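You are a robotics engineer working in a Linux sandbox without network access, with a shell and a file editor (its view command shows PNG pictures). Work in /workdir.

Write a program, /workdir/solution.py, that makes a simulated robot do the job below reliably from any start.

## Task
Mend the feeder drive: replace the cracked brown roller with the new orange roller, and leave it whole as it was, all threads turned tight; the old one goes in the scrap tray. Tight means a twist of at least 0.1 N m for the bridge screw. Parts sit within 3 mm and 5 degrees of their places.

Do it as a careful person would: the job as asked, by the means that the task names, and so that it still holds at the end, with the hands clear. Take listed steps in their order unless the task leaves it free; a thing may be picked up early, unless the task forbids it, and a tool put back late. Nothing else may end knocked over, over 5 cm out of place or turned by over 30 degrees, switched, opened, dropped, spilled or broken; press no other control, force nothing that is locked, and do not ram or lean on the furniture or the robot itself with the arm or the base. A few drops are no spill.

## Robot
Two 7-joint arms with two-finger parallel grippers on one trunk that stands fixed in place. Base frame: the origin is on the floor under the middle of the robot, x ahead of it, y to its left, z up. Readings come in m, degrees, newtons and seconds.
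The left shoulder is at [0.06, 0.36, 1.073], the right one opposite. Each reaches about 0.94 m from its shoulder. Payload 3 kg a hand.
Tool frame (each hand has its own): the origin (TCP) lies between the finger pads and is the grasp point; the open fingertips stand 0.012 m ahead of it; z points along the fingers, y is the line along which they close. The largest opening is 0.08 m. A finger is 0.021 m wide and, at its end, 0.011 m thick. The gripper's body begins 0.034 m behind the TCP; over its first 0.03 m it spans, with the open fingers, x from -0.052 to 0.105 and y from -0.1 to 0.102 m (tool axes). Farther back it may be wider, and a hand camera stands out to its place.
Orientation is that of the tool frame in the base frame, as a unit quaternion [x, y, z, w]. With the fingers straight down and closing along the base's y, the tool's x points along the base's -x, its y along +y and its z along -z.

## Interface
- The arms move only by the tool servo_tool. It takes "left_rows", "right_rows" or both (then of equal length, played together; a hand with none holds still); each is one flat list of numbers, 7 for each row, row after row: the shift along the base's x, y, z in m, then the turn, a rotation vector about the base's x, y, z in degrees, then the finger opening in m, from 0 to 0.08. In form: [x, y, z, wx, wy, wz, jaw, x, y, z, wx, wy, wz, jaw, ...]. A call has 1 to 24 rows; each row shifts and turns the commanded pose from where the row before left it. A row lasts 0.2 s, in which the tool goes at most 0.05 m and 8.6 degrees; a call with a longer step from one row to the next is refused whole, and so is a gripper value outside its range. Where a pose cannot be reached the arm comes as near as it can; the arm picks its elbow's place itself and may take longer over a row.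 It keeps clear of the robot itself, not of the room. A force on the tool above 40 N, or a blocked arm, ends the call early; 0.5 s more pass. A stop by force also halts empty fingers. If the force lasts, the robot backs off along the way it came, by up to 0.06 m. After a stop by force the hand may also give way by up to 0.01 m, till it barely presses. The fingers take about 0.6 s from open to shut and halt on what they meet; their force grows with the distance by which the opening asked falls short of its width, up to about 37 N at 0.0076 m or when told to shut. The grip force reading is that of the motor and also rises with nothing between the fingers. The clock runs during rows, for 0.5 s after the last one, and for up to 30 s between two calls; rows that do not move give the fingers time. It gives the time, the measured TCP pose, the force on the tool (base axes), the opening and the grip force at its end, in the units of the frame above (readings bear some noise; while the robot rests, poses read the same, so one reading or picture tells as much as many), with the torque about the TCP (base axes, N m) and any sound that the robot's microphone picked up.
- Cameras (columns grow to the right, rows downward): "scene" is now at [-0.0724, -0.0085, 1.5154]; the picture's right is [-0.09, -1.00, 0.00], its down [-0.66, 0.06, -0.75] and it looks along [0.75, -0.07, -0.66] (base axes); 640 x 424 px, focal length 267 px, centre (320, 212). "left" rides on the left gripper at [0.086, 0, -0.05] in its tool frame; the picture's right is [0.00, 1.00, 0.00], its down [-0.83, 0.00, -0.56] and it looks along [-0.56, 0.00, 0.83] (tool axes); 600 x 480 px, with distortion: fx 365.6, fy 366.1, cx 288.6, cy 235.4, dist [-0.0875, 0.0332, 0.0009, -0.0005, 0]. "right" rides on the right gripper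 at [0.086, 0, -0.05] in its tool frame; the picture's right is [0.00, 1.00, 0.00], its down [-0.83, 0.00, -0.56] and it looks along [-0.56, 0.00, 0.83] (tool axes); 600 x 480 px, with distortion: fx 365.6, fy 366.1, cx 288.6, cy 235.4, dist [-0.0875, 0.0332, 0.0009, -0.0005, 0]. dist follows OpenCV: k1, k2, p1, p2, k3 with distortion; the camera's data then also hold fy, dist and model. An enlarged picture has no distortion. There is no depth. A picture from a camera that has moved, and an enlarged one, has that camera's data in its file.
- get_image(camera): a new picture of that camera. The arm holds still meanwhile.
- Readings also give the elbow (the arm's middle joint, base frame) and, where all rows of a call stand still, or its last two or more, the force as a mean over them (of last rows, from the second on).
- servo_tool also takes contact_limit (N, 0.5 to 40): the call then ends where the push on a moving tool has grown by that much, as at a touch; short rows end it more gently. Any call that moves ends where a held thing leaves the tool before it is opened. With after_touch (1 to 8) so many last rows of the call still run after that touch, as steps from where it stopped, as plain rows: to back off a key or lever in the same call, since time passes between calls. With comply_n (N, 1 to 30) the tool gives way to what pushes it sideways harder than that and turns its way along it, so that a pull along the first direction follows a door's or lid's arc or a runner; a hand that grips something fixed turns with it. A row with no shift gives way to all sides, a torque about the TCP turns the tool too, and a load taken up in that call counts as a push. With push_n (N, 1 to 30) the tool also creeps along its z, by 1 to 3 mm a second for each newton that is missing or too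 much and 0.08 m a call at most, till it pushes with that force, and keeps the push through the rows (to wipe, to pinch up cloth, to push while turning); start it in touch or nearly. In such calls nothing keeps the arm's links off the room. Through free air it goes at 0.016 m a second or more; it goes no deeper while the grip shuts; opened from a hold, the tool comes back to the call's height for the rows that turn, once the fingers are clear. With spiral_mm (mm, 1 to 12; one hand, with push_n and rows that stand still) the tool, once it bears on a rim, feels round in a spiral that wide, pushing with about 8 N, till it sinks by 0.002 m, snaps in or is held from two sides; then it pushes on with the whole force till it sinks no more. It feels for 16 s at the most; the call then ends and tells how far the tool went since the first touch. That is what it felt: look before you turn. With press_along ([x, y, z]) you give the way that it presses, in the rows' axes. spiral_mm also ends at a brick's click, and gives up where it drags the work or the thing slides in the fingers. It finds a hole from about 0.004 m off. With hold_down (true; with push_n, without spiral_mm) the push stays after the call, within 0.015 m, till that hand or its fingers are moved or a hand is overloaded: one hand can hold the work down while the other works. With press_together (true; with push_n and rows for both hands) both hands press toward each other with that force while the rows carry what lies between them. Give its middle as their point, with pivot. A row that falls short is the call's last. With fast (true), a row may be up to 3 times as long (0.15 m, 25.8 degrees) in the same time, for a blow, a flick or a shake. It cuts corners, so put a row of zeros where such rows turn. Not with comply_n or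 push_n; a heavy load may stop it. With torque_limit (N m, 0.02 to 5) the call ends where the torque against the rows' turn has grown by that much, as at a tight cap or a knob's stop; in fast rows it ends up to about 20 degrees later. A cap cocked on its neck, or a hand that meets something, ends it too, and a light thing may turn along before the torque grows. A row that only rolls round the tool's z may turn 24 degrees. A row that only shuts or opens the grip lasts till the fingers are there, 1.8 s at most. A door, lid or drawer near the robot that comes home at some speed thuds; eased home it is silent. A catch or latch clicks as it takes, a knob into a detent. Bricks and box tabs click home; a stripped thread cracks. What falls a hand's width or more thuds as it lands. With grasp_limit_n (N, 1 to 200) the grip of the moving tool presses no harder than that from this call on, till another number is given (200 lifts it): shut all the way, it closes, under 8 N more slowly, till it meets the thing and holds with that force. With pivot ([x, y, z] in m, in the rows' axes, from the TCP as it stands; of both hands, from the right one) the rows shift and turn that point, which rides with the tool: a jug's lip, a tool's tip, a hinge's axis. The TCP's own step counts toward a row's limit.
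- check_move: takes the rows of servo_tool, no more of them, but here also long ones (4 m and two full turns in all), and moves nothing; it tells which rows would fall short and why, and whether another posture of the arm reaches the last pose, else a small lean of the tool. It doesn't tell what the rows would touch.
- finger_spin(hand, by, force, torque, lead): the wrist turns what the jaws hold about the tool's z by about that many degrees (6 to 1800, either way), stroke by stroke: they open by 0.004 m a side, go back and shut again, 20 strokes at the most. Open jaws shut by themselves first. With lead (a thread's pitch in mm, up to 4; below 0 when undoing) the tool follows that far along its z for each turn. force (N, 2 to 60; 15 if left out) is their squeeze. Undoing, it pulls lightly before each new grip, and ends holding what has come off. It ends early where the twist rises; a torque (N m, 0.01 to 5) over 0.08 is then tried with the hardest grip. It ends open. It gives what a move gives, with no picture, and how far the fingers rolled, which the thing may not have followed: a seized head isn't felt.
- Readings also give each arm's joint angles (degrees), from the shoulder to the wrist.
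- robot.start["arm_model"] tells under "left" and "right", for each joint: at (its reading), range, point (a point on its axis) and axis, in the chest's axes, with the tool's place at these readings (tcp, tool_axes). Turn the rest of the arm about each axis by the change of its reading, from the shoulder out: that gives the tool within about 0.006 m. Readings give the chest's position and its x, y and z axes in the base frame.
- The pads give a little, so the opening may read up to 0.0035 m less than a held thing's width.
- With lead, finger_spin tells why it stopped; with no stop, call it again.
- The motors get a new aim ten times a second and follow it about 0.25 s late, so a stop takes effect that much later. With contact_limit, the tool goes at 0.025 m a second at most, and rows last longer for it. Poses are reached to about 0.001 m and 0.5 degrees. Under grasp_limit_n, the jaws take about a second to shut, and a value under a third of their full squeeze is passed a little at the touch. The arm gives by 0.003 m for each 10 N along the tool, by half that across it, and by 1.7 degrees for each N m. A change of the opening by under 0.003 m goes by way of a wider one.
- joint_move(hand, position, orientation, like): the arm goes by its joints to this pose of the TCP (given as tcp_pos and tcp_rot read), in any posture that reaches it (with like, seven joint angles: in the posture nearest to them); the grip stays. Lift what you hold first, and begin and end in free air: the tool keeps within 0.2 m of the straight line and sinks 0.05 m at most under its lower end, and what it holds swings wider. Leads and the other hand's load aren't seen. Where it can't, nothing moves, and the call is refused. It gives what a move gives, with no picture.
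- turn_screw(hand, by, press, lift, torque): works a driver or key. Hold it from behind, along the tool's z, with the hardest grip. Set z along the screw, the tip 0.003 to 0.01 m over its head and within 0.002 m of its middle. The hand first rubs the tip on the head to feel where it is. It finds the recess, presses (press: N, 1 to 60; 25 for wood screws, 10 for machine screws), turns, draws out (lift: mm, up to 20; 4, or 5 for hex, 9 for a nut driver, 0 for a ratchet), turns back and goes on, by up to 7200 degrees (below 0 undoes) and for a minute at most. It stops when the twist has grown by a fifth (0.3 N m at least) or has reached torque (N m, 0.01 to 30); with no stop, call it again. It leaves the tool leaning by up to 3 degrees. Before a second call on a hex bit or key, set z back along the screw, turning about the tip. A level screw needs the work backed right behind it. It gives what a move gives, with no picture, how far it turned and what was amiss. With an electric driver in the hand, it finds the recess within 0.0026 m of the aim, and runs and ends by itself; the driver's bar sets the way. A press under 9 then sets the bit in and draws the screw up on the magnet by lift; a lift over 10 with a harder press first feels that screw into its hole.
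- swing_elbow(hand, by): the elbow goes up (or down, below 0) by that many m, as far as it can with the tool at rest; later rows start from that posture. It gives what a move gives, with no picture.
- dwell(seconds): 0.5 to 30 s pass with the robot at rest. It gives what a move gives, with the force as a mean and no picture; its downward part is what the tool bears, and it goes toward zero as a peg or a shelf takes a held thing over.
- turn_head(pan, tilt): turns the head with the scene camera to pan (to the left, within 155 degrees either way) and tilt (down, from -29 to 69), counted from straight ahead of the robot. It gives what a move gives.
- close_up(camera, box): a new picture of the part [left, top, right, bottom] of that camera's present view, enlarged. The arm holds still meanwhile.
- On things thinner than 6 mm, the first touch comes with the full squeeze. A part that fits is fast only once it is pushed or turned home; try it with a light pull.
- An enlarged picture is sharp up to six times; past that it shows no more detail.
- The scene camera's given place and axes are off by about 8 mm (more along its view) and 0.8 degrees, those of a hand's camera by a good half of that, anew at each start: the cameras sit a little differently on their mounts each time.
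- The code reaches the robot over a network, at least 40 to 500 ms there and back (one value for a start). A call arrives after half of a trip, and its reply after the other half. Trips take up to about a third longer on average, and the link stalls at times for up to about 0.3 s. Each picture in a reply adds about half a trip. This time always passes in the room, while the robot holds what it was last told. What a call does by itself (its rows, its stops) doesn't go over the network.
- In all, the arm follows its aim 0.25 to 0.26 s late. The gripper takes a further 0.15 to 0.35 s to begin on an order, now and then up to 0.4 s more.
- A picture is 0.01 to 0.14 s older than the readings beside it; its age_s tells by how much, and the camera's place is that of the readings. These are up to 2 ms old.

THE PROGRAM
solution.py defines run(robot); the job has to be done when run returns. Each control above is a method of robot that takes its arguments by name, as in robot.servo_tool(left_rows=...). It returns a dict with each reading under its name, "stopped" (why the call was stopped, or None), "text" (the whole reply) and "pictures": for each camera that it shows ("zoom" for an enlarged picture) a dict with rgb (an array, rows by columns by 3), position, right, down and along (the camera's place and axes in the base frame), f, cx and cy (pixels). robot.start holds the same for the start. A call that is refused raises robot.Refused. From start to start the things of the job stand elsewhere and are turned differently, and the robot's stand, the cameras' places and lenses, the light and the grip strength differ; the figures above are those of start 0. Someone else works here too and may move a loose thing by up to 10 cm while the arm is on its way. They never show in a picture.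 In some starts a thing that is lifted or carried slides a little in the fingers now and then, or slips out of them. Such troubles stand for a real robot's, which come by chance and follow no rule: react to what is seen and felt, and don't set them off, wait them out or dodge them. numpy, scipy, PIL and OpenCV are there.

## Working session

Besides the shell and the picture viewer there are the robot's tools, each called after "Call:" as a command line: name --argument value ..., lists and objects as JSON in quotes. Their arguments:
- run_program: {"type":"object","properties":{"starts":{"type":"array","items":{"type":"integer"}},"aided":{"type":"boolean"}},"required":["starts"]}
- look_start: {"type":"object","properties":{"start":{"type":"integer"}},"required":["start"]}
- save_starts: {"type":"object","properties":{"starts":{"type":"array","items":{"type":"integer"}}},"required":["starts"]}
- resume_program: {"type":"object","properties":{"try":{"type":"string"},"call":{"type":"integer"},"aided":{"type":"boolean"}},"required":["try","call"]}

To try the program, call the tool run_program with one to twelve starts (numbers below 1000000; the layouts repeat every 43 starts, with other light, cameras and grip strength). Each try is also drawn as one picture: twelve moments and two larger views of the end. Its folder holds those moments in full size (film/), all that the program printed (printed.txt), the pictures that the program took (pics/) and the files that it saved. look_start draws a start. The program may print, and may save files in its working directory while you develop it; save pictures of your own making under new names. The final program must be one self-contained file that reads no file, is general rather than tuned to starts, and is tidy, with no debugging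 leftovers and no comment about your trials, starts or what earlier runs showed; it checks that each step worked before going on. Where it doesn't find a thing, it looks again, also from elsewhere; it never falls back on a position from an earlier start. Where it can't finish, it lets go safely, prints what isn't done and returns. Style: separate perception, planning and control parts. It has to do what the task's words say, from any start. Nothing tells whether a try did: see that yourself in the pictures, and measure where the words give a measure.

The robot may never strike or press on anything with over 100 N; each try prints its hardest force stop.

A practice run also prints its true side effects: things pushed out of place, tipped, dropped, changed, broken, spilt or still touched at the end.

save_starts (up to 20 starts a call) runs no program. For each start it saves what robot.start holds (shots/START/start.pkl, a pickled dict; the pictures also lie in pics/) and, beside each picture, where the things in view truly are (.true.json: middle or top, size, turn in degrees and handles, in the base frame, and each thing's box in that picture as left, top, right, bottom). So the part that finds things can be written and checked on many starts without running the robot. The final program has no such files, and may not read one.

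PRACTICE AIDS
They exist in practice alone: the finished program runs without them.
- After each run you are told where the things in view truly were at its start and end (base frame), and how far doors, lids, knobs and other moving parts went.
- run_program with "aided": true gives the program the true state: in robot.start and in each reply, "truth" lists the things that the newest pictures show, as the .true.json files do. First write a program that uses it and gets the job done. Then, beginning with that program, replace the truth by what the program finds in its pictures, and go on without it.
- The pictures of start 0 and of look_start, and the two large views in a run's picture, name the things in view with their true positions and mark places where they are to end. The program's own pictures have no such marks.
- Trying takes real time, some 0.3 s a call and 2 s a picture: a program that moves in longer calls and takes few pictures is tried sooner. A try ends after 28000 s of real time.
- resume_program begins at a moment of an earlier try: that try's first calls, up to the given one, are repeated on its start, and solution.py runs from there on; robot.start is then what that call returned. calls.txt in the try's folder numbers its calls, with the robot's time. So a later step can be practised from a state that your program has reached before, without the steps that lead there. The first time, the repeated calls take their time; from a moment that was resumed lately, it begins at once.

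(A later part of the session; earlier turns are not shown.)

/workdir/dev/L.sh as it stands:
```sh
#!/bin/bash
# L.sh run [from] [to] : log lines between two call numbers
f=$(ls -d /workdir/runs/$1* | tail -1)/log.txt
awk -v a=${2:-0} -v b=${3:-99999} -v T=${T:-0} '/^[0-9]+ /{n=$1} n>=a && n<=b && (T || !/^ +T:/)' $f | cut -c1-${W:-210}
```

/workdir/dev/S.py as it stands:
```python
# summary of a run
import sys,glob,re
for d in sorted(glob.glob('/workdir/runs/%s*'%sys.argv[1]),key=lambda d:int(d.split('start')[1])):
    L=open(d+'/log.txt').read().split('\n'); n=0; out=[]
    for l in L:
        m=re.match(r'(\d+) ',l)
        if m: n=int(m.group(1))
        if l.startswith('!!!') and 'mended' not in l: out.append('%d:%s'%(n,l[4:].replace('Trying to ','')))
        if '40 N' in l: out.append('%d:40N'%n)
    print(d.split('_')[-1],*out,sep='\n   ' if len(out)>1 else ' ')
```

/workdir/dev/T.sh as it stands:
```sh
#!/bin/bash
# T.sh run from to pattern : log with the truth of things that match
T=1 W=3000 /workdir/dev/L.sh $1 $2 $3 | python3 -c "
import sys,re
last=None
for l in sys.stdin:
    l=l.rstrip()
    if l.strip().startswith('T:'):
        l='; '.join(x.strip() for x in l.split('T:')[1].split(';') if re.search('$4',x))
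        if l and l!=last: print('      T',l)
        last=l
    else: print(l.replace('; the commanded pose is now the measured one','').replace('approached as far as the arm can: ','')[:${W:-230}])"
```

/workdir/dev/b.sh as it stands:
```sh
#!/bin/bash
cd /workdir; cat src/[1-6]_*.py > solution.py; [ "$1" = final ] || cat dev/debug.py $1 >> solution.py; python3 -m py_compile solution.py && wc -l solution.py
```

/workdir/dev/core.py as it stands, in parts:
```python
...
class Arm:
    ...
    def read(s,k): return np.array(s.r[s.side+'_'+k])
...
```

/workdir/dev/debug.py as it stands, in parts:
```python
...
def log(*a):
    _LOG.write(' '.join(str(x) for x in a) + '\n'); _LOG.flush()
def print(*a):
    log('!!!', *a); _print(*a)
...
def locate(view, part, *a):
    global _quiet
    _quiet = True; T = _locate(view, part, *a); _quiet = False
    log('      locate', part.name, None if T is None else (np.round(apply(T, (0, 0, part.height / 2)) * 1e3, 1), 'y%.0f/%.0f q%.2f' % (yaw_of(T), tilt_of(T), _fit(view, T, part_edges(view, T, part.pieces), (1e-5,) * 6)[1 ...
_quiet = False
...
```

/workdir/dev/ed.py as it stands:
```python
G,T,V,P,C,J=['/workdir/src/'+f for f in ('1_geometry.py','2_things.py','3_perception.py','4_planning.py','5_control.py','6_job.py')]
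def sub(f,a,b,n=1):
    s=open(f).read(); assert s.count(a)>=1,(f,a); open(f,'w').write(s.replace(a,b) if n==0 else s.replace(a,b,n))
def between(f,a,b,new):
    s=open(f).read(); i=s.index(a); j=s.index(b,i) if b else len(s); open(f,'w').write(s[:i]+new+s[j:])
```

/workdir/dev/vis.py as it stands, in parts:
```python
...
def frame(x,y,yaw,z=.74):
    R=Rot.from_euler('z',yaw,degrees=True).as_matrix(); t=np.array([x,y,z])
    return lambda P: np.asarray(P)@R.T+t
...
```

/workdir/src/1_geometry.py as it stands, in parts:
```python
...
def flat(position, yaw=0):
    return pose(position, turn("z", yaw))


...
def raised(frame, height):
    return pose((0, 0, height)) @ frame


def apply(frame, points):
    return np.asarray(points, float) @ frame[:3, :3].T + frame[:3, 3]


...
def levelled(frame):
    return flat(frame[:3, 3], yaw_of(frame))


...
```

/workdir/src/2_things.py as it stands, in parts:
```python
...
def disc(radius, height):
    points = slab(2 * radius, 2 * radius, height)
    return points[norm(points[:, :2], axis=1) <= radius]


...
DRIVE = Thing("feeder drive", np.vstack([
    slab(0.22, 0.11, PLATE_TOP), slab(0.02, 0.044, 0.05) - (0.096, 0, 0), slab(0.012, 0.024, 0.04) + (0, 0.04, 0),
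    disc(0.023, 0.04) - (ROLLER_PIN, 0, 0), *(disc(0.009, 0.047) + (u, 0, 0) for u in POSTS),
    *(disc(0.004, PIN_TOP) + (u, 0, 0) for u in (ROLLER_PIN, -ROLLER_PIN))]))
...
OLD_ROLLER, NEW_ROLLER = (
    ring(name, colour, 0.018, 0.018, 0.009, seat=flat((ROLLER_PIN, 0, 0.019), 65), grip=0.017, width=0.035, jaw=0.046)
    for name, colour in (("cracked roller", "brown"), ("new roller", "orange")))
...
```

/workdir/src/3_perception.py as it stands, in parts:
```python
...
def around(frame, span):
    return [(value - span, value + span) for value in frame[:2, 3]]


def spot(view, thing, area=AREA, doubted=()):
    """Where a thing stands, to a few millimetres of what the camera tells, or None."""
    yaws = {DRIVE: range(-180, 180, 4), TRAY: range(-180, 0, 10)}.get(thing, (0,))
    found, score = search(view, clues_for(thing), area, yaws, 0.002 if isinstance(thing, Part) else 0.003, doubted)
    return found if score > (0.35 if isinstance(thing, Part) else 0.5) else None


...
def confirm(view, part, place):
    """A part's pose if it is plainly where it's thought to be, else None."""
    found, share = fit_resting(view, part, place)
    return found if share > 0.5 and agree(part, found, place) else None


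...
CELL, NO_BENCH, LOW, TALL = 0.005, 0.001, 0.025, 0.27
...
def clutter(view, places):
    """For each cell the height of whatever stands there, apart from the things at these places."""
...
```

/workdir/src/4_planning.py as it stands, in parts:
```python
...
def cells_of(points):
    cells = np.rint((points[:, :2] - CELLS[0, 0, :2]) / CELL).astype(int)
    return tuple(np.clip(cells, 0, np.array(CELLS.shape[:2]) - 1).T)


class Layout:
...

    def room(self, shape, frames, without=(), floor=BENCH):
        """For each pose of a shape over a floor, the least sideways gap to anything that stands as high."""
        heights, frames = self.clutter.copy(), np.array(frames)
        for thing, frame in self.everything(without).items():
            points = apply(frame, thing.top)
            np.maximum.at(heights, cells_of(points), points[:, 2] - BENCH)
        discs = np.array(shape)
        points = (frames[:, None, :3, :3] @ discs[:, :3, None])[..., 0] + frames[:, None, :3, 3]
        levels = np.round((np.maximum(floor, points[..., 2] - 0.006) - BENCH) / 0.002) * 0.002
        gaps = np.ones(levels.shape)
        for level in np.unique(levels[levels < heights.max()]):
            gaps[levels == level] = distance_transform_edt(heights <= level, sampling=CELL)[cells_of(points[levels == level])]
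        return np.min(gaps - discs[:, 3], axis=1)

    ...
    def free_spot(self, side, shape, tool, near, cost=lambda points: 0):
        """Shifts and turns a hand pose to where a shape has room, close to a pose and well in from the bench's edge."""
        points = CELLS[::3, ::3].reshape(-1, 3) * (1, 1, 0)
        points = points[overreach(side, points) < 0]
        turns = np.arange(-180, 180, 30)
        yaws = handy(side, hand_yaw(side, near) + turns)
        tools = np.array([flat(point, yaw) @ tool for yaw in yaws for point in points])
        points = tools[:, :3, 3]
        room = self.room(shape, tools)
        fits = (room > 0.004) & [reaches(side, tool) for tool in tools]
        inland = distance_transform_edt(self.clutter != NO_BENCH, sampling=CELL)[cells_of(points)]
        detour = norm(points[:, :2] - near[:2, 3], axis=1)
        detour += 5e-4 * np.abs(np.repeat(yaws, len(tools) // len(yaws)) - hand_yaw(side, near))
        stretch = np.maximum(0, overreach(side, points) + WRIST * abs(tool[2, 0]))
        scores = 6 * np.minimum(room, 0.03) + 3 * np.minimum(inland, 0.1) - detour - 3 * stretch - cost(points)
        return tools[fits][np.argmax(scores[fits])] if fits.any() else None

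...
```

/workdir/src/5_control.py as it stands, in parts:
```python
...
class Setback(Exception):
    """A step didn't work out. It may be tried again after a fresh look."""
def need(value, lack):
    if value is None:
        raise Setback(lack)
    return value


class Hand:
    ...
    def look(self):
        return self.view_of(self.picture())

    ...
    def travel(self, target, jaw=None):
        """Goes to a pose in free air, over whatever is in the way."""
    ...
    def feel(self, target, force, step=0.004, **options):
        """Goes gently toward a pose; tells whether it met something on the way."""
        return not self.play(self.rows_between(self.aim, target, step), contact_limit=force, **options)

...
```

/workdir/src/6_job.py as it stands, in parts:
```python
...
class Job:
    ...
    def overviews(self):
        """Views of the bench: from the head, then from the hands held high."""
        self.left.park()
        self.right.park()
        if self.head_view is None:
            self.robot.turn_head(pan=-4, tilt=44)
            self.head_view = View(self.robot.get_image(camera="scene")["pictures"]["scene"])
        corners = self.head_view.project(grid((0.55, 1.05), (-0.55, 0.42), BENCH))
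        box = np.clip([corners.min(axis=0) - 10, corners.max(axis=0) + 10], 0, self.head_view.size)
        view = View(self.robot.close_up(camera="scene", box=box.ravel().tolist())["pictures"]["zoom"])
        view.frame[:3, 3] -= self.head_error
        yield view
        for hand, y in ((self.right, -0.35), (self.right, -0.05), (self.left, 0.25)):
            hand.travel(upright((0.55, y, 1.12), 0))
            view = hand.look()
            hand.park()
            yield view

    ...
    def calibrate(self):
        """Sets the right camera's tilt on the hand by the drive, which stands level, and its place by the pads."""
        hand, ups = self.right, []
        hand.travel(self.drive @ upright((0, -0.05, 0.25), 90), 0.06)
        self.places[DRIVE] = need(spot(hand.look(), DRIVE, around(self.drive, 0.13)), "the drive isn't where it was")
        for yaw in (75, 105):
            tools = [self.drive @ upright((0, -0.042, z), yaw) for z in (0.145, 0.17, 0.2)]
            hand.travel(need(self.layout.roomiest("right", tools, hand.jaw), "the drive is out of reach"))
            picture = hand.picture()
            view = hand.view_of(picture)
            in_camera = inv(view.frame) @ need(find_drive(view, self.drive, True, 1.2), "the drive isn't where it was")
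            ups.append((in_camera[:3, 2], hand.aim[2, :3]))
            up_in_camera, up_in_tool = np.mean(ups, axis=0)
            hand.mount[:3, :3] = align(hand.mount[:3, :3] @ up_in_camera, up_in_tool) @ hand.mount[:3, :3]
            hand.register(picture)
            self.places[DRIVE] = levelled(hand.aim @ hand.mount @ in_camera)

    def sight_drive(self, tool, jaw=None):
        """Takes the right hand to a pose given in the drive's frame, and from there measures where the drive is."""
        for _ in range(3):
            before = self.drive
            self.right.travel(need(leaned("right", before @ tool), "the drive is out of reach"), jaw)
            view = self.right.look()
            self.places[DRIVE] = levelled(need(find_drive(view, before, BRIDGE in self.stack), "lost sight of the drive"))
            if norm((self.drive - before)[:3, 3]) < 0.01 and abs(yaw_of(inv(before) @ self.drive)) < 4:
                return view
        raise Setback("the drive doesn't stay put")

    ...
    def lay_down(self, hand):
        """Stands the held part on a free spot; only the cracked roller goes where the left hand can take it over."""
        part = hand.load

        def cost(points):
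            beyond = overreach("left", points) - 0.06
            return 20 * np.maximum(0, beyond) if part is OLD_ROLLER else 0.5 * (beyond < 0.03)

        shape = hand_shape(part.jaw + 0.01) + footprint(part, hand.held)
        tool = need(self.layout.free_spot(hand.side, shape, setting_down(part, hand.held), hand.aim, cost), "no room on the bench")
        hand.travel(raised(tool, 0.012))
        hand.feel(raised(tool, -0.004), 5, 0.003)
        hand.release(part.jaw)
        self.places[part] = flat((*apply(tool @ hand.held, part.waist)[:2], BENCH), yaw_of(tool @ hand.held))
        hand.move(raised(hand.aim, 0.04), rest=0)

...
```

```bash
cd /workdir && sed -i 's/(1e-5,) \* 6)\[1\]/(.002, .002, 1e-5, 1e-5, 1e-5, 1e-5))[1]/' dev/debug.py; python3 dev/S.py 043; W=170 dev/T.sh 043_start1 64 135 'screwb' | grep -v "roll \|undo" | head -60; W=100 dev/T.sh 043_start10 0 180 'rollern' | grep -B1 "^ *T" | awk '!s[substr($0,1,36)]++' | head -30
```

```text
start0
start1
start10
64 r take_off.sight_drive.travel t129 [ 700.7 -100.   857.3] y-4/0.2 F [0.7, 0.2, 0.7] Mz 0.01 g 0.0195
65 get_image right take_out.take_off.sight_drive
      T screwb [709, 39, 789] -94.0/0; screwb [700, -101, 793] -65.0/0
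      fit fit_drive [703.7 -31.  739.1] y-94.0/0.1 q0.93 d [ 0.1 -1.  -1.4]
66 r take_out.take_off.move t131 [698.3 -98.6 833. ] y-4/0.3 F [-0.2, 0.2, -0.5] Mz 0.03 g 0.0195
67 r take_out.take_off.feel t133 [ 697.8 -100.5  805. ] y-4/0.3 F [0.5, -0.2, 1.5] Mz 0.01 g 0.0193
68 r take_out.take_off.grip t135 [ 697.8 -100.6  804.9] y-4/0.3 F [-0.2, -0.1, 3.2] Mz -0.03 g 0.0092
69 r take_out.take_off.feel t136 [ 698.4 -100.7  807.4] y-4/0.3 F [0.2, -0.6, -0.5] Mz -0.02 g 0.0091
70 r take_out.take_off.feel t137 [ 698.4 -100.5  815.4] y-4/0.3 F [0.2, 0.2, -0.5] Mz -0.02 g 0.0091
71 r take_off.lay_down.travel t142 [ 704.5 -259.   768.7] y-4/0.3 F [-0.8, 0.1, -0.5] Mz 0.03 g 0.0091
72 r take_off.lay_down.feel t144 [ 705.1 -260.2  756.2] y-4/0.3 F [-0.8, 0.9, 0.4] Mz 0.02 g 0.0091 stopped in row 6 (right hand): touch
73 r take_off.lay_down.grip t145 [ 705.2 -260.2  756.2] y-4/0.3 F [-0.2, -0.1, 0.2] Mz -0.03 g 0.0192
74 r take_off.lay_down.move t146 [ 705.9 -260.5  796.3] y-4/0.3 F [0.5, -0.5, -0.1] Mz 0.05 g 0.0192
===== 74 take out the second screw
75 r straddle.sight_drive.travel t149 [703.9 -30.6 853.7] y-4/0.2 F [-0.2, 0.2, -1.0] Mz -0.05 g 0.0192
      T screwb [709, 39, 789] -94.0/0
      fit fit_drive [705.  -31.4 740.4] y-94.2/0.2 q0.93 d [0.3 1.3 1.3]
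110 r take_off.sight_drive.travel t219 [710.3  38.6 857.5] y-4/0.1 F [0.8, -0.4, 0.3] Mz 0.02 g 0.0184
111 get_image right take_out.take_off.sight_drive
      T screwb [709, 38, 793] -73.0/0
      fit fit_drive [704.1 -31.1 739.1] y-94.2/0.1 q0.84 d [-0.2 -0.8 -1.3]
112 r take_out.take_off.move t220 [708.7  38.4 834.9] y-4/0.1 F [-0.2, -0.1, 0.9] Mz 0.0 g 0.0184
113 r take_out.take_off.feel t223 [709.1  38.8 804.5] y-4/0.1 F [-0.8, -0.9, -0.1] Mz 0.01 g 0.0184
114 r take_out.take_off.grip t224 [709.1  38.8 804.7] y-4/0.1 F [0.5, 1.2, 0.4] Mz -0.01 g 0.0092
115 r take_out.take_off.feel t225 [709.   38.8 808.6] y-4/0.1 F [0.2, -0.4, 0.4] Mz 0.03 g 0.0092
116 r take_out.take_off.feel t226 [708.7  38.7 817.2] y-4/0.1 F [0.4, 0.4, -0.2] Mz -0.04 g 0.0092
117 r take_off.lay_down.travel t232 [ 689.9 -205.3  769.9] y111/0.4 F [0.6, 0.0, -1.3] Mz 0.0 g 0.0092
118 r take_off.lay_down.travel t234 [ 689.  -214.   770.1] y115/0.2 F [-0.1, 0.4, -0.2] Mz 0.0 g 0.0092
119 r take_off.lay_down.feel t236 [ 689.9 -216.1  757.7] y115/0.2 F [0.7, -0.2, -0.2] Mz 0.02 g 0.0092 stopped in row 6 (right hand): touch
120 r take_off.lay_down.grip t237 [ 688.4 -215.2  758.2] y115/0.2 F [-0.1, -0.8, -0.9] Mz 0.03 g 0.0193
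121 r take_off.lay_down.move t238 [ 688.4 -214.4  797.4] y115/0.2 F [1.0, -0.2, 0.0] Mz -0.04 g 0.0193
===== 121 take off the bridge
122 r take_off.sight_drive.travel t243 [702.7 -29.5 855.8] y-4/0.2 F [-0.3, 0.0, -0.3] Mz 0.0 g 0.0303
123 get_image right take_off.sight_drive
      T screwb [688, -214, 746] 46.0/0
      fit fit_drive [705.  -31.9 740.9] y-94.2/0.1 q0.89 d [0.7 1.  1.8]
124 r take_off.move t244 [706.  -32.  838.9] y-4/0.3 F [-0.3, -0.7, -0.7] Mz 0.01 g 0.0303
125 r take_off.feel t246 [704.4 -31.  808.7] y-4/0.1 F [0.2, 1.2, 0.3] Mz 0.02 g 0.0303
126 r take_off.grip t248 [704.4 -31.1 808.9] y-4/0.2 F [-0.4, 0.1, -0.7] Mz 0.0 g 0.0151
127 r take_off.feel t249 [704.4 -31.8 813.2] y-4/0.2 F [0.1, -0.7, -2.3] Mz -0.02 g 0.0151
128 r take_off.feel t250 [705.9 -31.1 824.2] y-4/0.1 F [-0.1, 0.5, -1.1] Mz 0.01 g 0.0151
129 r take_off.lay_down.travel t255 [ 779.7 -155.7  774.5] y-34/0.3 F [0.3, -0.4, -1.5] Mz -0.02 g 0.0151
130 r take_off.lay_down.feel t257 [ 780.4 -154.4  761.8] y-34/0.3 F [-0.5, -0.9, 0.4] Mz 0.01 g 0.0151 stopped in row 6 (right hand): touch
131 r take_off.lay_down.grip t258 [ 779.6 -153.8  762.3] y-34/0.3 F [0.6, 0.2, -0.6] Mz -0.04 g 0.0301
132 r take_off.lay_down.move t259 [ 779.1 -154.9  800.7] y-34/0.3 F [0.0, 0.9, -0.2] Mz 0.02 g 0.0301
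===== 132 take off the spacer
133 r take_off.sight_drive.travel t262 [702.7 -54.1 830.2] y-5/0.2 F [0.0, 0.4, -0.3] Mz 0.0 g 0.032
134 get_image right take_off.sight_drive
      fit fit_drive [704.7 -30.5 739.4] y-94.2/0.1 q0.84 d [-1.3 -0.4 -1.5]
135 r take_off.move t263 [703.2 -52.8 820.5] y-4/0.1 F [-0.7, -0.3, -0.2] Mz -0.02 g 0.032
3 turn_head None look_over_bench.survey.overviews
      T rollern [667, -179, 749] 127.0/0
--
65 get_image right take_out.take_off.sight_drive
      T rollern [634, -217, 749] 130.0/0
```

```bash
cd /workdir && sed -i 's#^f=.*#f=$(ls -d /workdir/runs/$1 2>/dev/null || ls -d /workdir/runs/$1* | tail -1)/log.txt#' dev/L.sh; W=150 dev/T.sh 043_start10 0 66 'rollern' | grep -v "roll \|undo\|fit \|search\|mount" | head -50; grep -c . runs/043_start10/calls.txt; W=150 dev/T.sh 043_start1 66 180 'screwb' | grep -v "roll \|undo\|fit \|scrap\|pick_up" | grep -B3 "/71" | head -8;  W=150 dev/T.sh 043_start1 66 140 'screwb' | grep "lay_down\|T \|====" | head -40
```

```text
===== 0 look over the bench
1 l survey.overviews.travel t5 [ 447.7  450.8 1080.1] y0/0.1 F [0.5, -0.4, -0.9] Mz 0.0 g 0.08
2 r survey.overviews.travel t9 [ 450.1 -450.6 1079.7] y0/0.1 F [0.2, 0.1, 0.5] Mz -0.03 g 0.0799
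3 turn_head None look_over_bench.survey.overviews
      T rollern [667, -179, 749] 127.0/0
4 get_image scene look_over_bench.survey.overviews
5 close_up scene look_over_bench.survey.overviews
6 r look_over_bench.calibrate.travel t19 [731.9 -15.7 965.3] y-2/0.2 F [-0.1, 0.6, -0.2] Mz -0.01 g 0.0601
7 r look_over_bench.calibrate.travel t20 [731.9 -16.3 990.3] y-2/0.2 F [-0.6, -0.2, -0.5] Mz 0.02 g 0.0601
8 get_image right look_over_bench.calibrate
9 r look_over_bench.calibrate.travel t23 [704.6  -4.8 885.3] y-17/0.1 F [0.8, 0.0, 0.1] Mz -0.02 g 0.0601
10 get_image right look_over_bench.calibrate
11 r look_over_bench.calibrate.travel t26 [700.6   1.  884.6] y12/0.2 F [0.4, 0.7, -0.3] Mz -0.02 g 0.0601
12 get_image right look_over_bench.calibrate
13 l survey.overviews.travel t29 [ 449.1  448.9 1080.4] y0/0.1 F [0.2, -0.5, -0.5] Mz 0.01 g 0.08
14 r survey.overviews.travel t35 [ 450.4 -448.3 1053.2] y0/0.2 F [-0.1, 0.8, -0.7] Mz -0.03 g 0.0601
15 r survey.overviews.travel t36 [ 452.3 -449.5 1080. ] y0/0.2 F [0.4, 0.5, 0.0] Mz 0.03 g 0.0601
16 close_up scene look_over_bench.survey.overviews
===== 16 bring the drive within reach
17 r slide_drive.sight_drive.travel t44 [743.   -0.3 913.3] y-3/0.4 F [0.2, -0.3, 0.1] Mz -0.01 g 0.0301
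18 r slide_drive.sight_drive.travel t45 [743.5  -1.4 858.4] y-3/0.4 F [0.0, -0.3, -0.4] Mz 0.01 g 0.0301
19 get_image right pull_drive_near.slide_drive.sight_drive
20 r pull_drive_near.slide_drive.move t46 [744.4  -2.5 836.1] y-3/0.2 F [-0.3, 0.6, -0.9] Mz -0.01 g 0.0301
21 r pull_drive_near.slide_drive.feel t49 [742.6  -2.1 811.6] y-3/0.2 F [-0.9, -0.1, 0.6] Mz -0.02 g 0.0301
22 r pull_drive_near.slide_drive.grip t50 [742.8  -2.  811.8] y-3/0.2 F [0.7, 1.3, -0.4] Mz -0.02 g 0.0154
23 r pull_drive_near.slide_drive.move t51 [742.8  -2.  811.8] y-3/0.2 F [2.1, 1.4, -5.2] Mz -0.01 g 0.0154
24 r pull_drive_near.slide_drive.feel t54 [705.  -31.3 811.4] y-3/0.4 F [4.3, 5.4, -5.3] Mz 0.03 g 0.0154
25 r pull_drive_near.slide_drive.move t55 [704.9 -31.4 811.4] y-3/0.4 F [4.2, 2.8, 0.7] Mz 0.02 g 0.0152
26 r pull_drive_near.slide_drive.grip t57 [704.9 -31.3 811.4] y-3/0.3 F [-0.6, 0.9, -0.2] Mz 0.01 g 0.03
27 r slide_drive.sight_drive.travel t58 [703.5 -31.6 861.2] y-3/0.3 F [0.1, -0.3, -0.9] Mz 0.0 g 0.03
28 get_image right pull_drive_near.slide_drive.sight_drive
===== 28 take out the first screw
29 r straddle.sight_drive.travel t60 [706.3 -31.1 855.1] y-4/0.1 F [0.1, -0.5, -0.2] Mz 0.04 g 0.0192
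64 r take_off.sight_drive.travel t129 [ 700.7 -100.   857.3] y-4/0.2 F [0.7, 0.2, 0.7] Mz 0.01 g 0.0195
65 get_image right take_out.take_off.sight_drive
      T rollern [634, -217, 749] 130.0/0
66 r take_out.take_off.move t131 [698.3 -98.6 833. ] y-4/0.3 F [-0.2, 0.2, -0.5] Mz 0.03 g 0.0195
176
===== 120 take off the bridge
121 r take_off.sight_drive.travel t245 [ 704.2 -105.3  854.2] y-48/0.4 F [-0.1, -0.5, -0.2] Mz 0.02 g 0.0295
122 get_image right take_off.sight_drive
      T screwb [736, -295, 744] 145.0/71; screwb [691, -319, 746] -93.0/0
--
      search red [857. 294. 740.] y-90 q1.11
      search light [858. 292. 740.] y0 q0.69
===== 175 put on the new roller
71 r take_off.lay_down.travel t146 [ 688.7 -318.7  770.4] y-19/0.3 F [0.2, -1.8, 1.3] Mz -0.02 g 0.0099
72 r take_off.lay_down.feel t148 [ 690.3 -319.1  756.8] y-18/0.3 F [0.1, 0.0, 0.2] Mz 0.01 g 0.0099 stopped in row 6 (right hand): touch
73 r take_off.lay_down.grip t149 [ 690.3 -319.2  756.7] y-18/0.3 F [-0.8, -0.6, 0.5] Mz 0.02 g 0.0186
74 r take_off.lay_down.move t151 [ 689.8 -319.8  796.9] y-18/0.2 F [0.0, -0.4, 0.3] Mz 0.01 g 0.0186
===== 74 take out the second screw
      T screwb [758, -55, 789] -138.0/0; screwb [691, -319, 746] -93.0/0
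      T screwb [756, -55, 793] -116.0/0; screwb [691, -319, 746] -93.0/0
117 r take_off.lay_down.travel t238 [ 720.1 -259.5  769.7] y-18/0.2 F [-0.3, -0.5, -0.1] Mz 0.0 g 0.0096
118 r take_off.lay_down.feel t239 [ 720.3 -259.5  769.7] y-18/0.2 F [-0.6, -0.7, 0.5] Mz 0.0 g 0.0096 stopped in row 2 (right hand): touch
119 r take_off.lay_down.grip t240 [ 720.3 -259.4  769.7] y-18/0.2 F [0.4, -1.0, -0.1] Mz -0.01 g 0.0187
120 r take_off.lay_down.move t242 [ 720.8 -257.8  809.1] y-18/0.1 F [0.9, 0.0, 0.5] Mz -0.01 g 0.0187
===== 120 take off the bridge
      T screwb [736, -295, 744] 145.0/71; screwb [691, -319, 746] -93.0/0
128 r take_off.lay_down.travel t258 [ 703.6 -379.2  775. ] y-48/0.1 F [-0.2, -0.2, -1.6] Mz 0.0 g 0.0154
129 r take_off.lay_down.travel t259 [ 703.6 -379.2  775. ] y-48/0.1 F [-1.0, -0.7, -1.4] Mz 0.0 g 0.0154
130 r take_off.lay_down.feel t261 [ 705.1 -379.2  762.3] y-48/0.1 F [-0.4, -1.0, -0.5] Mz 0.03 g 0.0154 stopped in row 6 (right hand): touch
131 r take_off.lay_down.grip t263 [ 705.1 -379.2  762.4] y-48/0.1 F [0.4, -0.2, -0.7] Mz 0.01 g 0.0306
132 r take_off.lay_down.move t264 [ 704.9 -379.2  800.9] y-48/0.1 F [-0.9, -0.1, 0.5] Mz -0.05 g 0.0306
===== 132 take off the spacer
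140 r take_off.lay_down.travel t281 [ 755.6 -372.3  882.9] y-49/0.3 F [0.7, -0.1, -0.4] Mz 0.0 g 0.0188
```

```bash
cd /workdir && W=150 dev/T.sh 043_start1 3 17 'rollern|screwdc' | grep -v "mount" | head -40;  W=150 dev/T.sh 043_start1 18 180 'rollern' | grep -B1 "T "; W=150 dev/L.sh 043_start1 175 180
```

```text
3 turn_head None look_over_bench.survey.overviews
      T rollern [701, -250, 749] -16.0/0
4 get_image scene look_over_bench.survey.overviews
5 close_up scene look_over_bench.survey.overviews
      search light [744.  -8. 740.] y-140 q1.23
      search red [882. 325. 740.] y-90 q1.00
      search yellow [ 849. -242.  740.] y0 q1.28
      search orange [ 698. -228.  740.] y0 q0.88
6 r look_over_bench.calibrate.travel t20 [711.4  31.3 940.2] y-50/0.2 F [0.6, 0.3, 0.3] Mz 0.03 g 0.0599
7 r look_over_bench.calibrate.travel t21 [711.8  30.2 991.5] y-50/0.1 F [-0.8, 0.6, 0.5] Mz -0.02 g 0.0599
8 get_image right look_over_bench.calibrate
      T rollern [701, -250, 749] -16.0/0; screwdc [832, -255, 846] -107.0/87
      search light [728. -30. 740.] y-140 q1.16
9 r look_over_bench.calibrate.travel t24 [700.4   2.2 884.1] y-65/0.1 F [-0.2, -0.1, -0.3] Mz -0.02 g 0.0599
10 get_image right look_over_bench.calibrate
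      fit fit_drive [730.  -24.  739.7] y-139.3/0.3 q0.93 d [-5.4 -3.3 -0.3]
11 r look_over_bench.calibrate.travel t27 [703.8  10.2 885.1] y-34/0.1 F [0.3, 0.0, -0.7] Mz 0.01 g 0.0599
12 get_image right look_over_bench.calibrate
      fit fit_drive [729.3 -23.  739.3] y-139.0/0.1 q0.93 d [ 0.6 -0.7 -0.2]
13 l survey.overviews.travel t30 [ 451.3  450.5 1080. ] y-0/0.1 F [-0.1, 0.0, 1.1] Mz 0.01 g 0.0799
14 r survey.overviews.travel t36 [ 448.4 -451.1 1053.2] y0/0.5 F [0.2, -0.2, 1.3] Mz -0.04 g 0.0599
15 r survey.overviews.travel t37 [ 448.2 -451.4 1079.8] y0/0.5 F [-0.3, 0.1, 0.0] Mz 0.0 g 0.0599
16 close_up scene look_over_bench.survey.overviews
      T rollern [701, -250, 749] -16.0/0
      search red [870. 310. 740.] y-90 q1.00
      search yellow [ 837. -257.  740.] y0 q1.28
      search orange [ 682. -244.  740.] y0 q0.89
===== 16 bring the drive within reach
17 r slide_drive.sight_drive.travel t45 [727.2 -21.4 913.4] y-49/0.5 F [-0.1, -0.4, -0.8] Mz -0.04 g 0.0299
19 get_image right pull_drive_near.slide_drive.sight_drive
      T rollern [701, -250, 749] -16.0/0
175 l scrap_old_roller.travel t359 [ 450.9  451.  1078.9] y0/0.5 F [-0.2, 1.0, -0.4] Mz -0.03 g 0.046 
===== 175 put on the new roller
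176 r pick_up.find.travel t365 [ 680.5 -243.8  833.6] y120/0.1 F [0.5, 0.4, 0.2] Mz 0.01 g 0.0558 
177 r pick_up.find.travel t366 [ 680.  -244.6  808.5] y120/0.1 F [0.0, 0.3, 0.0] Mz 0.01 g 0.0558 
178 get_image right pick_up.find.measure
      fit fit_part [ 681.  -236.5  750.5] y-0.0/0.0 q0.05 d [-1.   7.5 -0. ]
      fit fit_part [ 683.8 -232.5  750.5] y-0.0/0.0 q0.08 d [2.8 4.  0. ]
      search orange [ 702. -248.  740.] y0 q0.87
```

```bash
cd /workdir && cat > dev/M.py <<'EOF'
# when did untouched things move?
import sys,glob,re,numpy as np
for d in sorted(glob.glob('/workdir/runs/%s*'%sys.argv[1])):
    try: L=open(d+'/log.txt').read().split('\n')
    except OSError: continue
    last={}; n=0; step=''; who=''
    for l in L:
        m=re.match(r'(\d+) (\S+) (\S+)',l)
        if m: n=int(m.group(1))
        if l.startswith('====='): step=l[6:]
        if 'put on the new' in step: break
        if l.strip().startswith('T:'):
            for name,p in re.findall(r'(rollern|screwdc|trays) (\[.*?\])',l):
                p=np.array(eval(p))
                if name in last and np.linalg.norm(p-last[name][0])>12: print(d[14:],name,last[name][0],'call',last[name][1],'->',p,'call',n,step)
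                last[name]=(p,n)
EOF
python3 dev/M.py 0[34] | grep -v "drops\|shots" | head -30
```

```text
036_start5 screwdc [ 782 -306  846] call 18 -> [ 780 -398  860] call 24 
036_start5 screwdc [ 780 -398  860] call 24 -> [662 -45 917] call 28 
036_start5 screwdc [662 -45 917] call 28 -> [664 -37 896] call 30 
036_start5 screwdc [665 -41 895] call 30 -> [630  90 913] call 47 
036_start5 screwdc [627  92 917] call 49 -> [638  99 894] call 51 
037_start0 screwdc [ 832 -356  846] call 27 -> [ 810 -445  858] call 33 25 tighten
037_start0 screwdc [ 810 -445  858] call 33 -> [ 810 -212  916] call 37 25 tighten
037_start0 screwdc [ 810 -212  916] call 37 -> [ 811 -206  898] call 40 25 tighten
037_start0 screwdc [ 809 -212  898] call 52 -> [ 707 -312  849] call 55 25 tighten
037_start0 screwdc [ 707 -312  849] call 55 -> [ 812 -209  918] call 59 25 tighten
037_start0 screwdc [ 812 -209  918] call 59 -> [ 808 -206  896] call 62 25 tighten
037_start0 screwdc [ 810 -211  895] call 67 -> [ 704 -308  848] call 70 25 tighten
037_start0 screwdc [ 704 -308  848] call 70 -> [ 695 -127  918] call 74 25 tighten
037_start0 screwdc [ 695 -127  918] call 74 -> [ 696 -123  898] call 77 25 tighten
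037_start0 screwdc [ 694 -130  898] call 89 -> [ 675 -280  853] call 92 25 tighten
037_start0 screwdc [ 675 -280  853] call 92 -> [ 696 -125  917] call 96 25 tighten
037_start0 screwdc [ 696 -125  917] call 96 -> [ 696 -127  898] call 99 25 tighten
037_start0 screwdc [ 697 -131  895] call 104 -> [ 675 -280  851] call 107 105 back
037_start0 screwdc [ 675 -280  851] call 107 -> [ 832 -353  846] call 115 113 home
037_start17 screwdc [ 782 -305  846] call 27 -> [ 779 -399  858] call 33 25 tighten
037_start17 screwdc [ 779 -399  858] call 33 -> [ 791 -160  917] call 37 25 tighten
037_start17 screwdc [ 791 -160  917] call 37 -> [ 791 -157  895] call 40 25 tighten
037_start17 screwdc [ 793 -158  895] call 45 -> [ 644 -204  851] call 48 25 tighten
037_start17 screwdc [ 644 -204  851] call 48 -> [710 -50 917] call 52 25 tighten
037_start17 screwdc [710 -50 917] call 52 -> [708 -43 895] call 55 25 tighten
037_start17 screwdc [710 -45 895] call 60 -> [ 614 -159  852] call 63 61 back
037_start17 screwdc [ 614 -159  852] call 63 -> [ 782 -306  846] call 71 69 home
037_start2 screwdc [ 782 -306  846] call 28 -> [ 781 -219  858] call 34 26 tighten
037_start2 screwdc [ 781 -219  858] call 34 -> [687 -45 917] call 38 26 tighten
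037_start2 screwdc [687 -45 917] call 38 -> [688 -39 896] call 41 26 tighten
```

```bash
cd /workdir && python3 dev/M.py 0[34] | grep -v "drops\|shots\|screwdc" | head; T=1 W=3000 dev/L.sh 043_start10 0 66 | awk '/^[0-9]/{n=$1" "$2" "$3} /T:/{match($0,/rollern [^;]*/); print n, substr($0,RSTART,RLENGTH)}'; ls runs/043_start10/pics | grep png | head -14 | tr '\n' ' '
```

```text
043_start10 rollern [ 667 -179  749] call 30 -> [ 634 -217  749] call 65 28 take out the first screw
3 turn_head None rollern [667, -179, 749] 127.0/0
4 get_image scene rollern [667, -179, 749] 127.0/0
5 close_up scene rollern [667, -179, 749] 127.0/0
8 get_image right rollern [667, -179, 749] 127.0/0
10 get_image right rollern [667, -179, 749] 127.0/0
12 get_image right rollern [667, -179, 749] 127.0/0
16 close_up scene rollern [667, -179, 749] 127.0/0
19 get_image right rollern [667, -179, 749] 127.0/0
28 get_image right rollern [667, -179, 749] 127.0/0
30 get_image right rollern [667, -179, 749] 127.0/0
65 get_image right rollern [634, -217, 749] 130.0/0
000_left.png 000_right.png 000_scene.png 005_scene.png 006_zoom.png 010_right.png 012_right.png 015_right.png 020_zoom.png 024_right.png 035_right.png 037_right.png 082_right.png 096_right.png 
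```

```bash
cd /workdir && cat > /tmp/p.py <<'EOF'
exec(open('/workdir/dev/ed.py').read())
sub(J,'''            view = self.right.look()
            self.places[DRIVE] = levelled(''','''            view = self.right.look()
            self.notice(view)
            self.places[DRIVE] = levelled(''')
sub(J,'''    def sight_drive(''','''    def notice(self, view):
        """Notes where the waiting new roller lies, if it happens to be in view."""
        if NEW_ROLLER in self.places:
            seen = spot(view, NEW_ROLLER, around(self.places[NEW_ROLLER], 0.12))
            if seen is not None and confirm(view, NEW_ROLLER, seen) is not None:
                self.places[NEW_ROLLER] = seen

    def sight_drive(''')
sub(J,'''        self.places[DRIVE] = need(spot(hand.look(), DRIVE, around(self.drive, 0.13)), "the drive isn't where it was")
''','''        view = hand.look()
        self.places[DRIVE] = need(spot(view, DRIVE, around(self.drive, 0.13)), "the drive isn't where it was")
''')
sub(J,'''        hand.travel(raised(tool, 0.012))
        hand.feel(raised(tool, -0.004), 5, 0.003)
''','''        hand.travel(raised(tool, 0.024))
        hand.feel(raised(tool, -0.006), 5)
        if hand.aim[2, 3] - tool[2, 3] > 0.006:
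            self.layout.block(tool, 0.03)
            raise Setback(f"something is in the way of the {part.name}")
''')
sub(P,'''    def room(self''','''    def block(self, frame, radius):
        self.clutter[cells_of(apply(flat(frame[:3, 3]), disc(radius, 0)))] = LOW

    def room(self''')
sub(P,'scores = 6 * np.minimum(room, 0.03)','scores = 12 * np.minimum(room, 0.03)')
sub(J,'''        view = hand.look()
        self.places[DRIVE] = need(spot(view, DRIVE, around(self.drive, 0.13)), "the drive isn't where it was")
''','''        self.places[DRIVE] = need(spot(hand.look(), DRIVE, around(self.drive, 0.13)), "the drive isn't where it was")
''')
EOF
python3 /tmp/p.py; dev/b.sh
```

```text
1626 solution.py
```

Call:
run_program --starts '[0,1,10]' --aided true

```text
start 0: the program ran to its end; ended at 853 s after 408 calls; force stops 0; side effects: none; picture: runs/044_start0/film.png
truly, at the start (base frame, m): feeder drive base middle [0.826, -0.167, 0.767], turned -36.0 degrees; tape sprocket middle [0.808, -0.154, 0.772], turned -36.0 degrees; new orange roller middle [0.697, -0.413, 0.749], turned -144.0 degrees; brass spacer middle [0.844, -0.18, 0.781], turned -36.0 degrees; steel bridge middle [0.826, -0.167, 0.797], turned -36.0 degrees; bridge screw middle [0.769, -0.126, 0.789], turned -36.0 degrees; bridge screw middle [0.883, -0.208, 0.789], turned -36.0 degrees; cracked brown roller middle [0.844, -0.18, 0.768], turned -36.0 degrees; scrap top [0.78, 0.055, 0.744], turned 74.0 degrees; cross screwdriver middle [0.832, -0.356, 0.846], turned -107.0 degrees; scrap tray middle [0.78, 0.055, 0.755], turned 74.0 degrees
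truly, at the end (base frame, m): feeder drive base middle [0.826, -0.167, 0.767], turned -36.0 degrees; tape sprocket middle [0.808, -0.153, 0.772], turned -36.0 degrees; new orange roller middle [0.844, -0.18, 0.768], turned -100.0 degrees; brass spacer middle [0.844, -0.18, 0.781], turned 136.0 degrees; steel bridge middle [0.825, -0.167, 0.797], turned -36.0 degrees; bridge screw middle [0.77, -0.125, 0.789], turned -73.0 degrees; bridge screw middle [0.883, -0.208, 0.789], turned -11.0 degrees; cracked brown roller middle [0.783, 0.054, 0.753], turned -9.0 degrees; scrap top [0.779, 0.055, 0.744], turned 74.0 degrees; cross screwdriver middle [0.832, -0.359, 0.846], turned -136.0 degrees
Trying to put in the first screw: the screw doesn't go on its pin
The feeder drive is mended.

start 1: the program ran to its end; ended at 837 s after 392 calls; force stops 1, the hardest at 40 N; side effects: none; picture: runs/044_start1/film.png
truly, at the start (base frame, m): feeder drive base middle [0.73, -0.023, 0.767], turned -139.0 degrees; tape sprocket middle [0.747, -0.008, 0.772], turned -139.0 degrees; new orange roller middle [0.701, -0.25, 0.749], turned -16.0 degrees; brass spacer middle [0.713, -0.038, 0.781], turned -139.0 degrees; steel bridge middle [0.73, -0.023, 0.797], turned -139.0 degrees; bridge screw middle [0.782, 0.023, 0.789], turned -139.0 degrees; bridge screw middle [0.677, -0.069, 0.789], turned -139.0 degrees; cracked brown roller middle [0.713, -0.038, 0.768], turned -139.0 degrees; scrap top [0.85, 0.3, 0.744], turned -90.0 degrees; cross screwdriver middle [0.832, -0.255, 0.846], turned -107.0 degrees; scrap tray middle [0.85, 0.3, 0.755], turned -90.0 degrees
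truly, at the end (base frame, m): feeder drive base middle [0.728, -0.027, 0.767], turned -139.0 degrees; tape sprocket middle [0.745, -0.012, 0.772], turned -139.0 degrees; new orange roller middle [0.712, -0.041, 0.768], turned 15.0 degrees; steel bridge middle [0.728, -0.027, 0.797], turned -139.0 degrees; bridge screw middle [0.781, 0.019, 0.789], turned 146.0 degrees; bridge screw middle [0.676, -0.073, 0.789], turned 153.0 degrees; cracked brown roller middle [0.857, 0.298, 0.753], turned 180.0 degrees; scrap top [0.851, 0.3, 0.744], turned -90.0 degrees
The feeder drive is mended.

start 10: the program ran to its end; ended at 1353 s after 362 calls; force stops 0; side effects: none; picture: runs/044_start10/film.png
truly, at the start (base frame, m): feeder drive base middle [0.743, -0.002, 0.767], turned -93.0 degrees; tape sprocket middle [0.744, 0.021, 0.772], turned -93.0 degrees; new orange roller middle [0.667, -0.179, 0.749], turned 127.0 degrees; brass spacer middle [0.742, -0.024, 0.781], turned -93.0 degrees; steel bridge middle [0.743, -0.002, 0.797], turned -93.0 degrees; bridge screw middle [0.747, 0.068, 0.789], turned -93.0 degrees; bridge screw middle [0.74, -0.072, 0.789], turned -93.0 degrees; cracked brown roller middle [0.742, -0.024, 0.768], turned -93.0 degrees; scrap top [0.85, 0.3, 0.744], turned -90.0 degrees; cross screwdriver middle [0.832, -0.255, 0.846], turned -107.0 degrees; scrap tray middle [0.85, 0.3, 0.755], turned -90.0 degrees
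truly, at the end (base frame, m): feeder drive base middle [0.703, -0.033, 0.767], turned -94.0 degrees; tape sprocket middle [0.705, -0.01, 0.772], turned -94.0 degrees; new orange roller middle [0.702, -0.055, 0.768], turned 114.0 degrees; brass spacer middle [0.702, -0.055, 0.781], turned -90.0 degrees; steel bridge middle [0.787, -0.13, 0.752], turned -108.0 degrees; bridge screw middle [0.706, -0.334, 0.746], turned -75.0 degrees; bridge screw middle [0.705, -0.26, 0.746], turned -66.0 degrees; cracked brown roller middle [0.857, 0.299, 0.753], turned -170.0 degrees; scrap top [0.85, 0.3, 0.744], turned -90.0 degrees
Trying to put on the spacer: the spacer doesn't go on its pin
Trying to put on the bridge: the bridge slipped out of the fingers
Trying to put on the bridge: can't find the bridge
Trying to put on the bridge: can't find the bridge
Trying to put on the bridge: something is in the way of the bridge
Trying to put on the bridge: something is in the way of the bridge
Not done: put on the bridge; put in the first screw; put in the second screw; tighten the screws; put the screwdriver back; put the drive back in its place
```

```bash
cd /workdir && python3 dev/S.py 044; n=$(python3 dev/S.py 044_start0 | grep -o "[0-9]*:put in" | cut -d: -f1); W=170 dev/T.sh 044_start0 $((n-14)) $((n+1)) 'screwb|basef'; grep -n "40 N" -B2 runs/044_start1/log.txt | cut -c1-220
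```

```text
start0 222:put in the first screw: the screw doesn't go on its pin
start1 310:40N
start10
   196:put on the spacer: the spacer doesn't go on its pin
   222:put on the bridge: the bridge slipped out of the fingers
   273:put on the bridge: can't find the bridge
   324:put on the bridge: can't find the bridge
   349:put on the bridge: something is in the way of the bridge
   356:put on the bridge: something is in the way of the bridge
   362:Not done: put on the bridge; put in the first screw; put in the second screw; tighten the screws; put the screwdriver back; put the drive back in its place
208 r put_on.move t437 [ 745.6 -169.3  823. ] y53/0.2 F [-0.2, 0.1, -1.4] Mz -0.01 g 0.0156
209 r put_on.feel t439 [ 744.9 -168.9  808.4] y53/0.4 F [0.5, 0.4, 2.3] Mz -0.06 g 0.0156
210 r put_on.grip t441 [ 744.8 -169.   808.4] y53/0.2 F [0.6, 0.5, 0.0] Mz 0.04 g 0.0303
211 r put_on.move t443 [ 745.6 -169.1  846.4] y53/0.2 F [0.7, 0.3, 0.1] Mz 0.0 g 0.0303
===== 211 put in the first screw
212 r pick_up.find.travel t446 [ 676.8 -246.2  805.8] y30/0.4 F [0.4, 0.0, -0.3] Mz 0.0 g 0.0292
213 close_up right pick_up.find.measure
      T basef [744, -169, 767] -37.0/0; screwb [676, -247, 746] -12.0/0
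      fit fit_part [ 675.5 -244.2  750.3] y-0.0/0.0 q0.55 d [ 0.5  0.8 -0. ]
      fit fit_part [ 675.5 -244.2  750.3] y-0.0/0.0 q0.56 d [ 0.  0. -0.]
214 r put_on.pick_up.travel t448 [ 675.5 -247.4  779.8] y30/0.4 F [0.5, 0.0, 0.2] Mz -0.02 g 0.0292
215 r put_on.pick_up.feel t451 [ 676.7 -244.1  753.7] y30/0.4 F [-0.5, -0.1, -0.5] Mz -0.01 g 0.0292
216 r put_on.pick_up.grip t452 [ 676.2 -244.9  754.9] y30/0.5 F [-0.3, 1.0, 0.4] Mz 0.02 g 0.0095
217 r put_on.pick_up.move t453 [ 675.4 -244.2  767.2] y30/0.5 F [-0.3, -0.8, 0.4] Mz -0.01 g 0.0095
218 r put_on.sight_drive.travel t458 [ 801.1 -210.   819.2] y53/0.2 F [0.2, -0.6, 0.6] Mz 0.01 g 0.0095
219 get_image right put_in.put_on.sight_drive
      T basef [744, -169, 767] -37.0/0; screwb [800, -212, 811] 11.0/1
      fit fit_drive [ 744.9 -168.1  739.5] y-37.0/0.1 q0.68 d [-0.2  0.6 -1.3]
      fit fit_drive [ 744.9 -168.1  739.5] y-37.0/0.1 q0.70 d [-0.2  0.6 -1.3]
      fit fit_drive [ 744.8 -168.1  739.6] y-36.9/0.1 q0.65 d [-0.2  0.5 -1.1]
      fit fit_drive [ 741.4 -169.9  740.3] y-34.3/0.1 q0.30 d [-2.  -2.9 -0.4]
      fit fit_drive [ 744.9 -168.   739.5] y-37.0/0.1 q0.63 d [-0.2  0.6 -1.3]
      fit fit_part [ 798.8 -213.1  823. ] y-127.0/176.6 q0.58 d [ 3.5  0.  -3.1]
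      fit fit_part [ 798.6 -213.3  823.1] y-127.0/177.2 q0.58 d [ 0.3  0.  -0.1]
220 r put_in.put_on.move t459 [ 804.1 -206.7  807.4] y53/2.8 F [-0.6, 0.5, 0.3] Mz 0.04 g 0.0095
221 r put_in.put_on.feel t461 [ 804.5 -206.8  807.3] y53/2.8 F [-0.3, 0.1, 0.4] Mz 0.01 g 0.0095 stopped in row 4 (right hand): touch
222 r put_in.put_on t471 [ 797.6 -211.3  804.7] y53/2.4 F [-0.3, -0.3, 1.9] Mz 0.02 g 0.0095 the right tool went since the first touch: [-0.0063, -0.0041, -0.0027] | stop
      T basef [744, -169, 767] -37.0/0; screwb [797, -212, 796] 11.0/3
!!! Trying to put in the first screw: the screw doesn't go on its pin
223 l recover.withdraw.grip t472 [ 450.3  448.8 1081.4] y-0/0.3 F [1.0, -0.5, -0.6] Mz -0.01 g 0.0455
474-309 r put_in.run_in t658 [757.9 -56.6 804. ] y-61/0.3 F [-0.1, 2.2, 1.0] Mz -0.01 g 0.0099 
475-      T: basef [706, -103, 767] -139.0/0; rollern [689, -117, 768] 15.0/0; spacerb [689, -118, 781] 172.0/0; bridges [705, -103, 797] -140.0/0; screwb [758, -57, 791] 167.0/0; screwb [653, -148, 789] 178.0/0; rollerc
476:310 r run_in.swing_back.grip t659 [759.5 -58.9 803.3] y-61/0.1 F [-0.6, -0.1, -0.3] Mz -0.03 g 0.0188 stopped in row 1 (right hand): the force on the tool passed its limit at 40 N (the readings are from after the sto
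```

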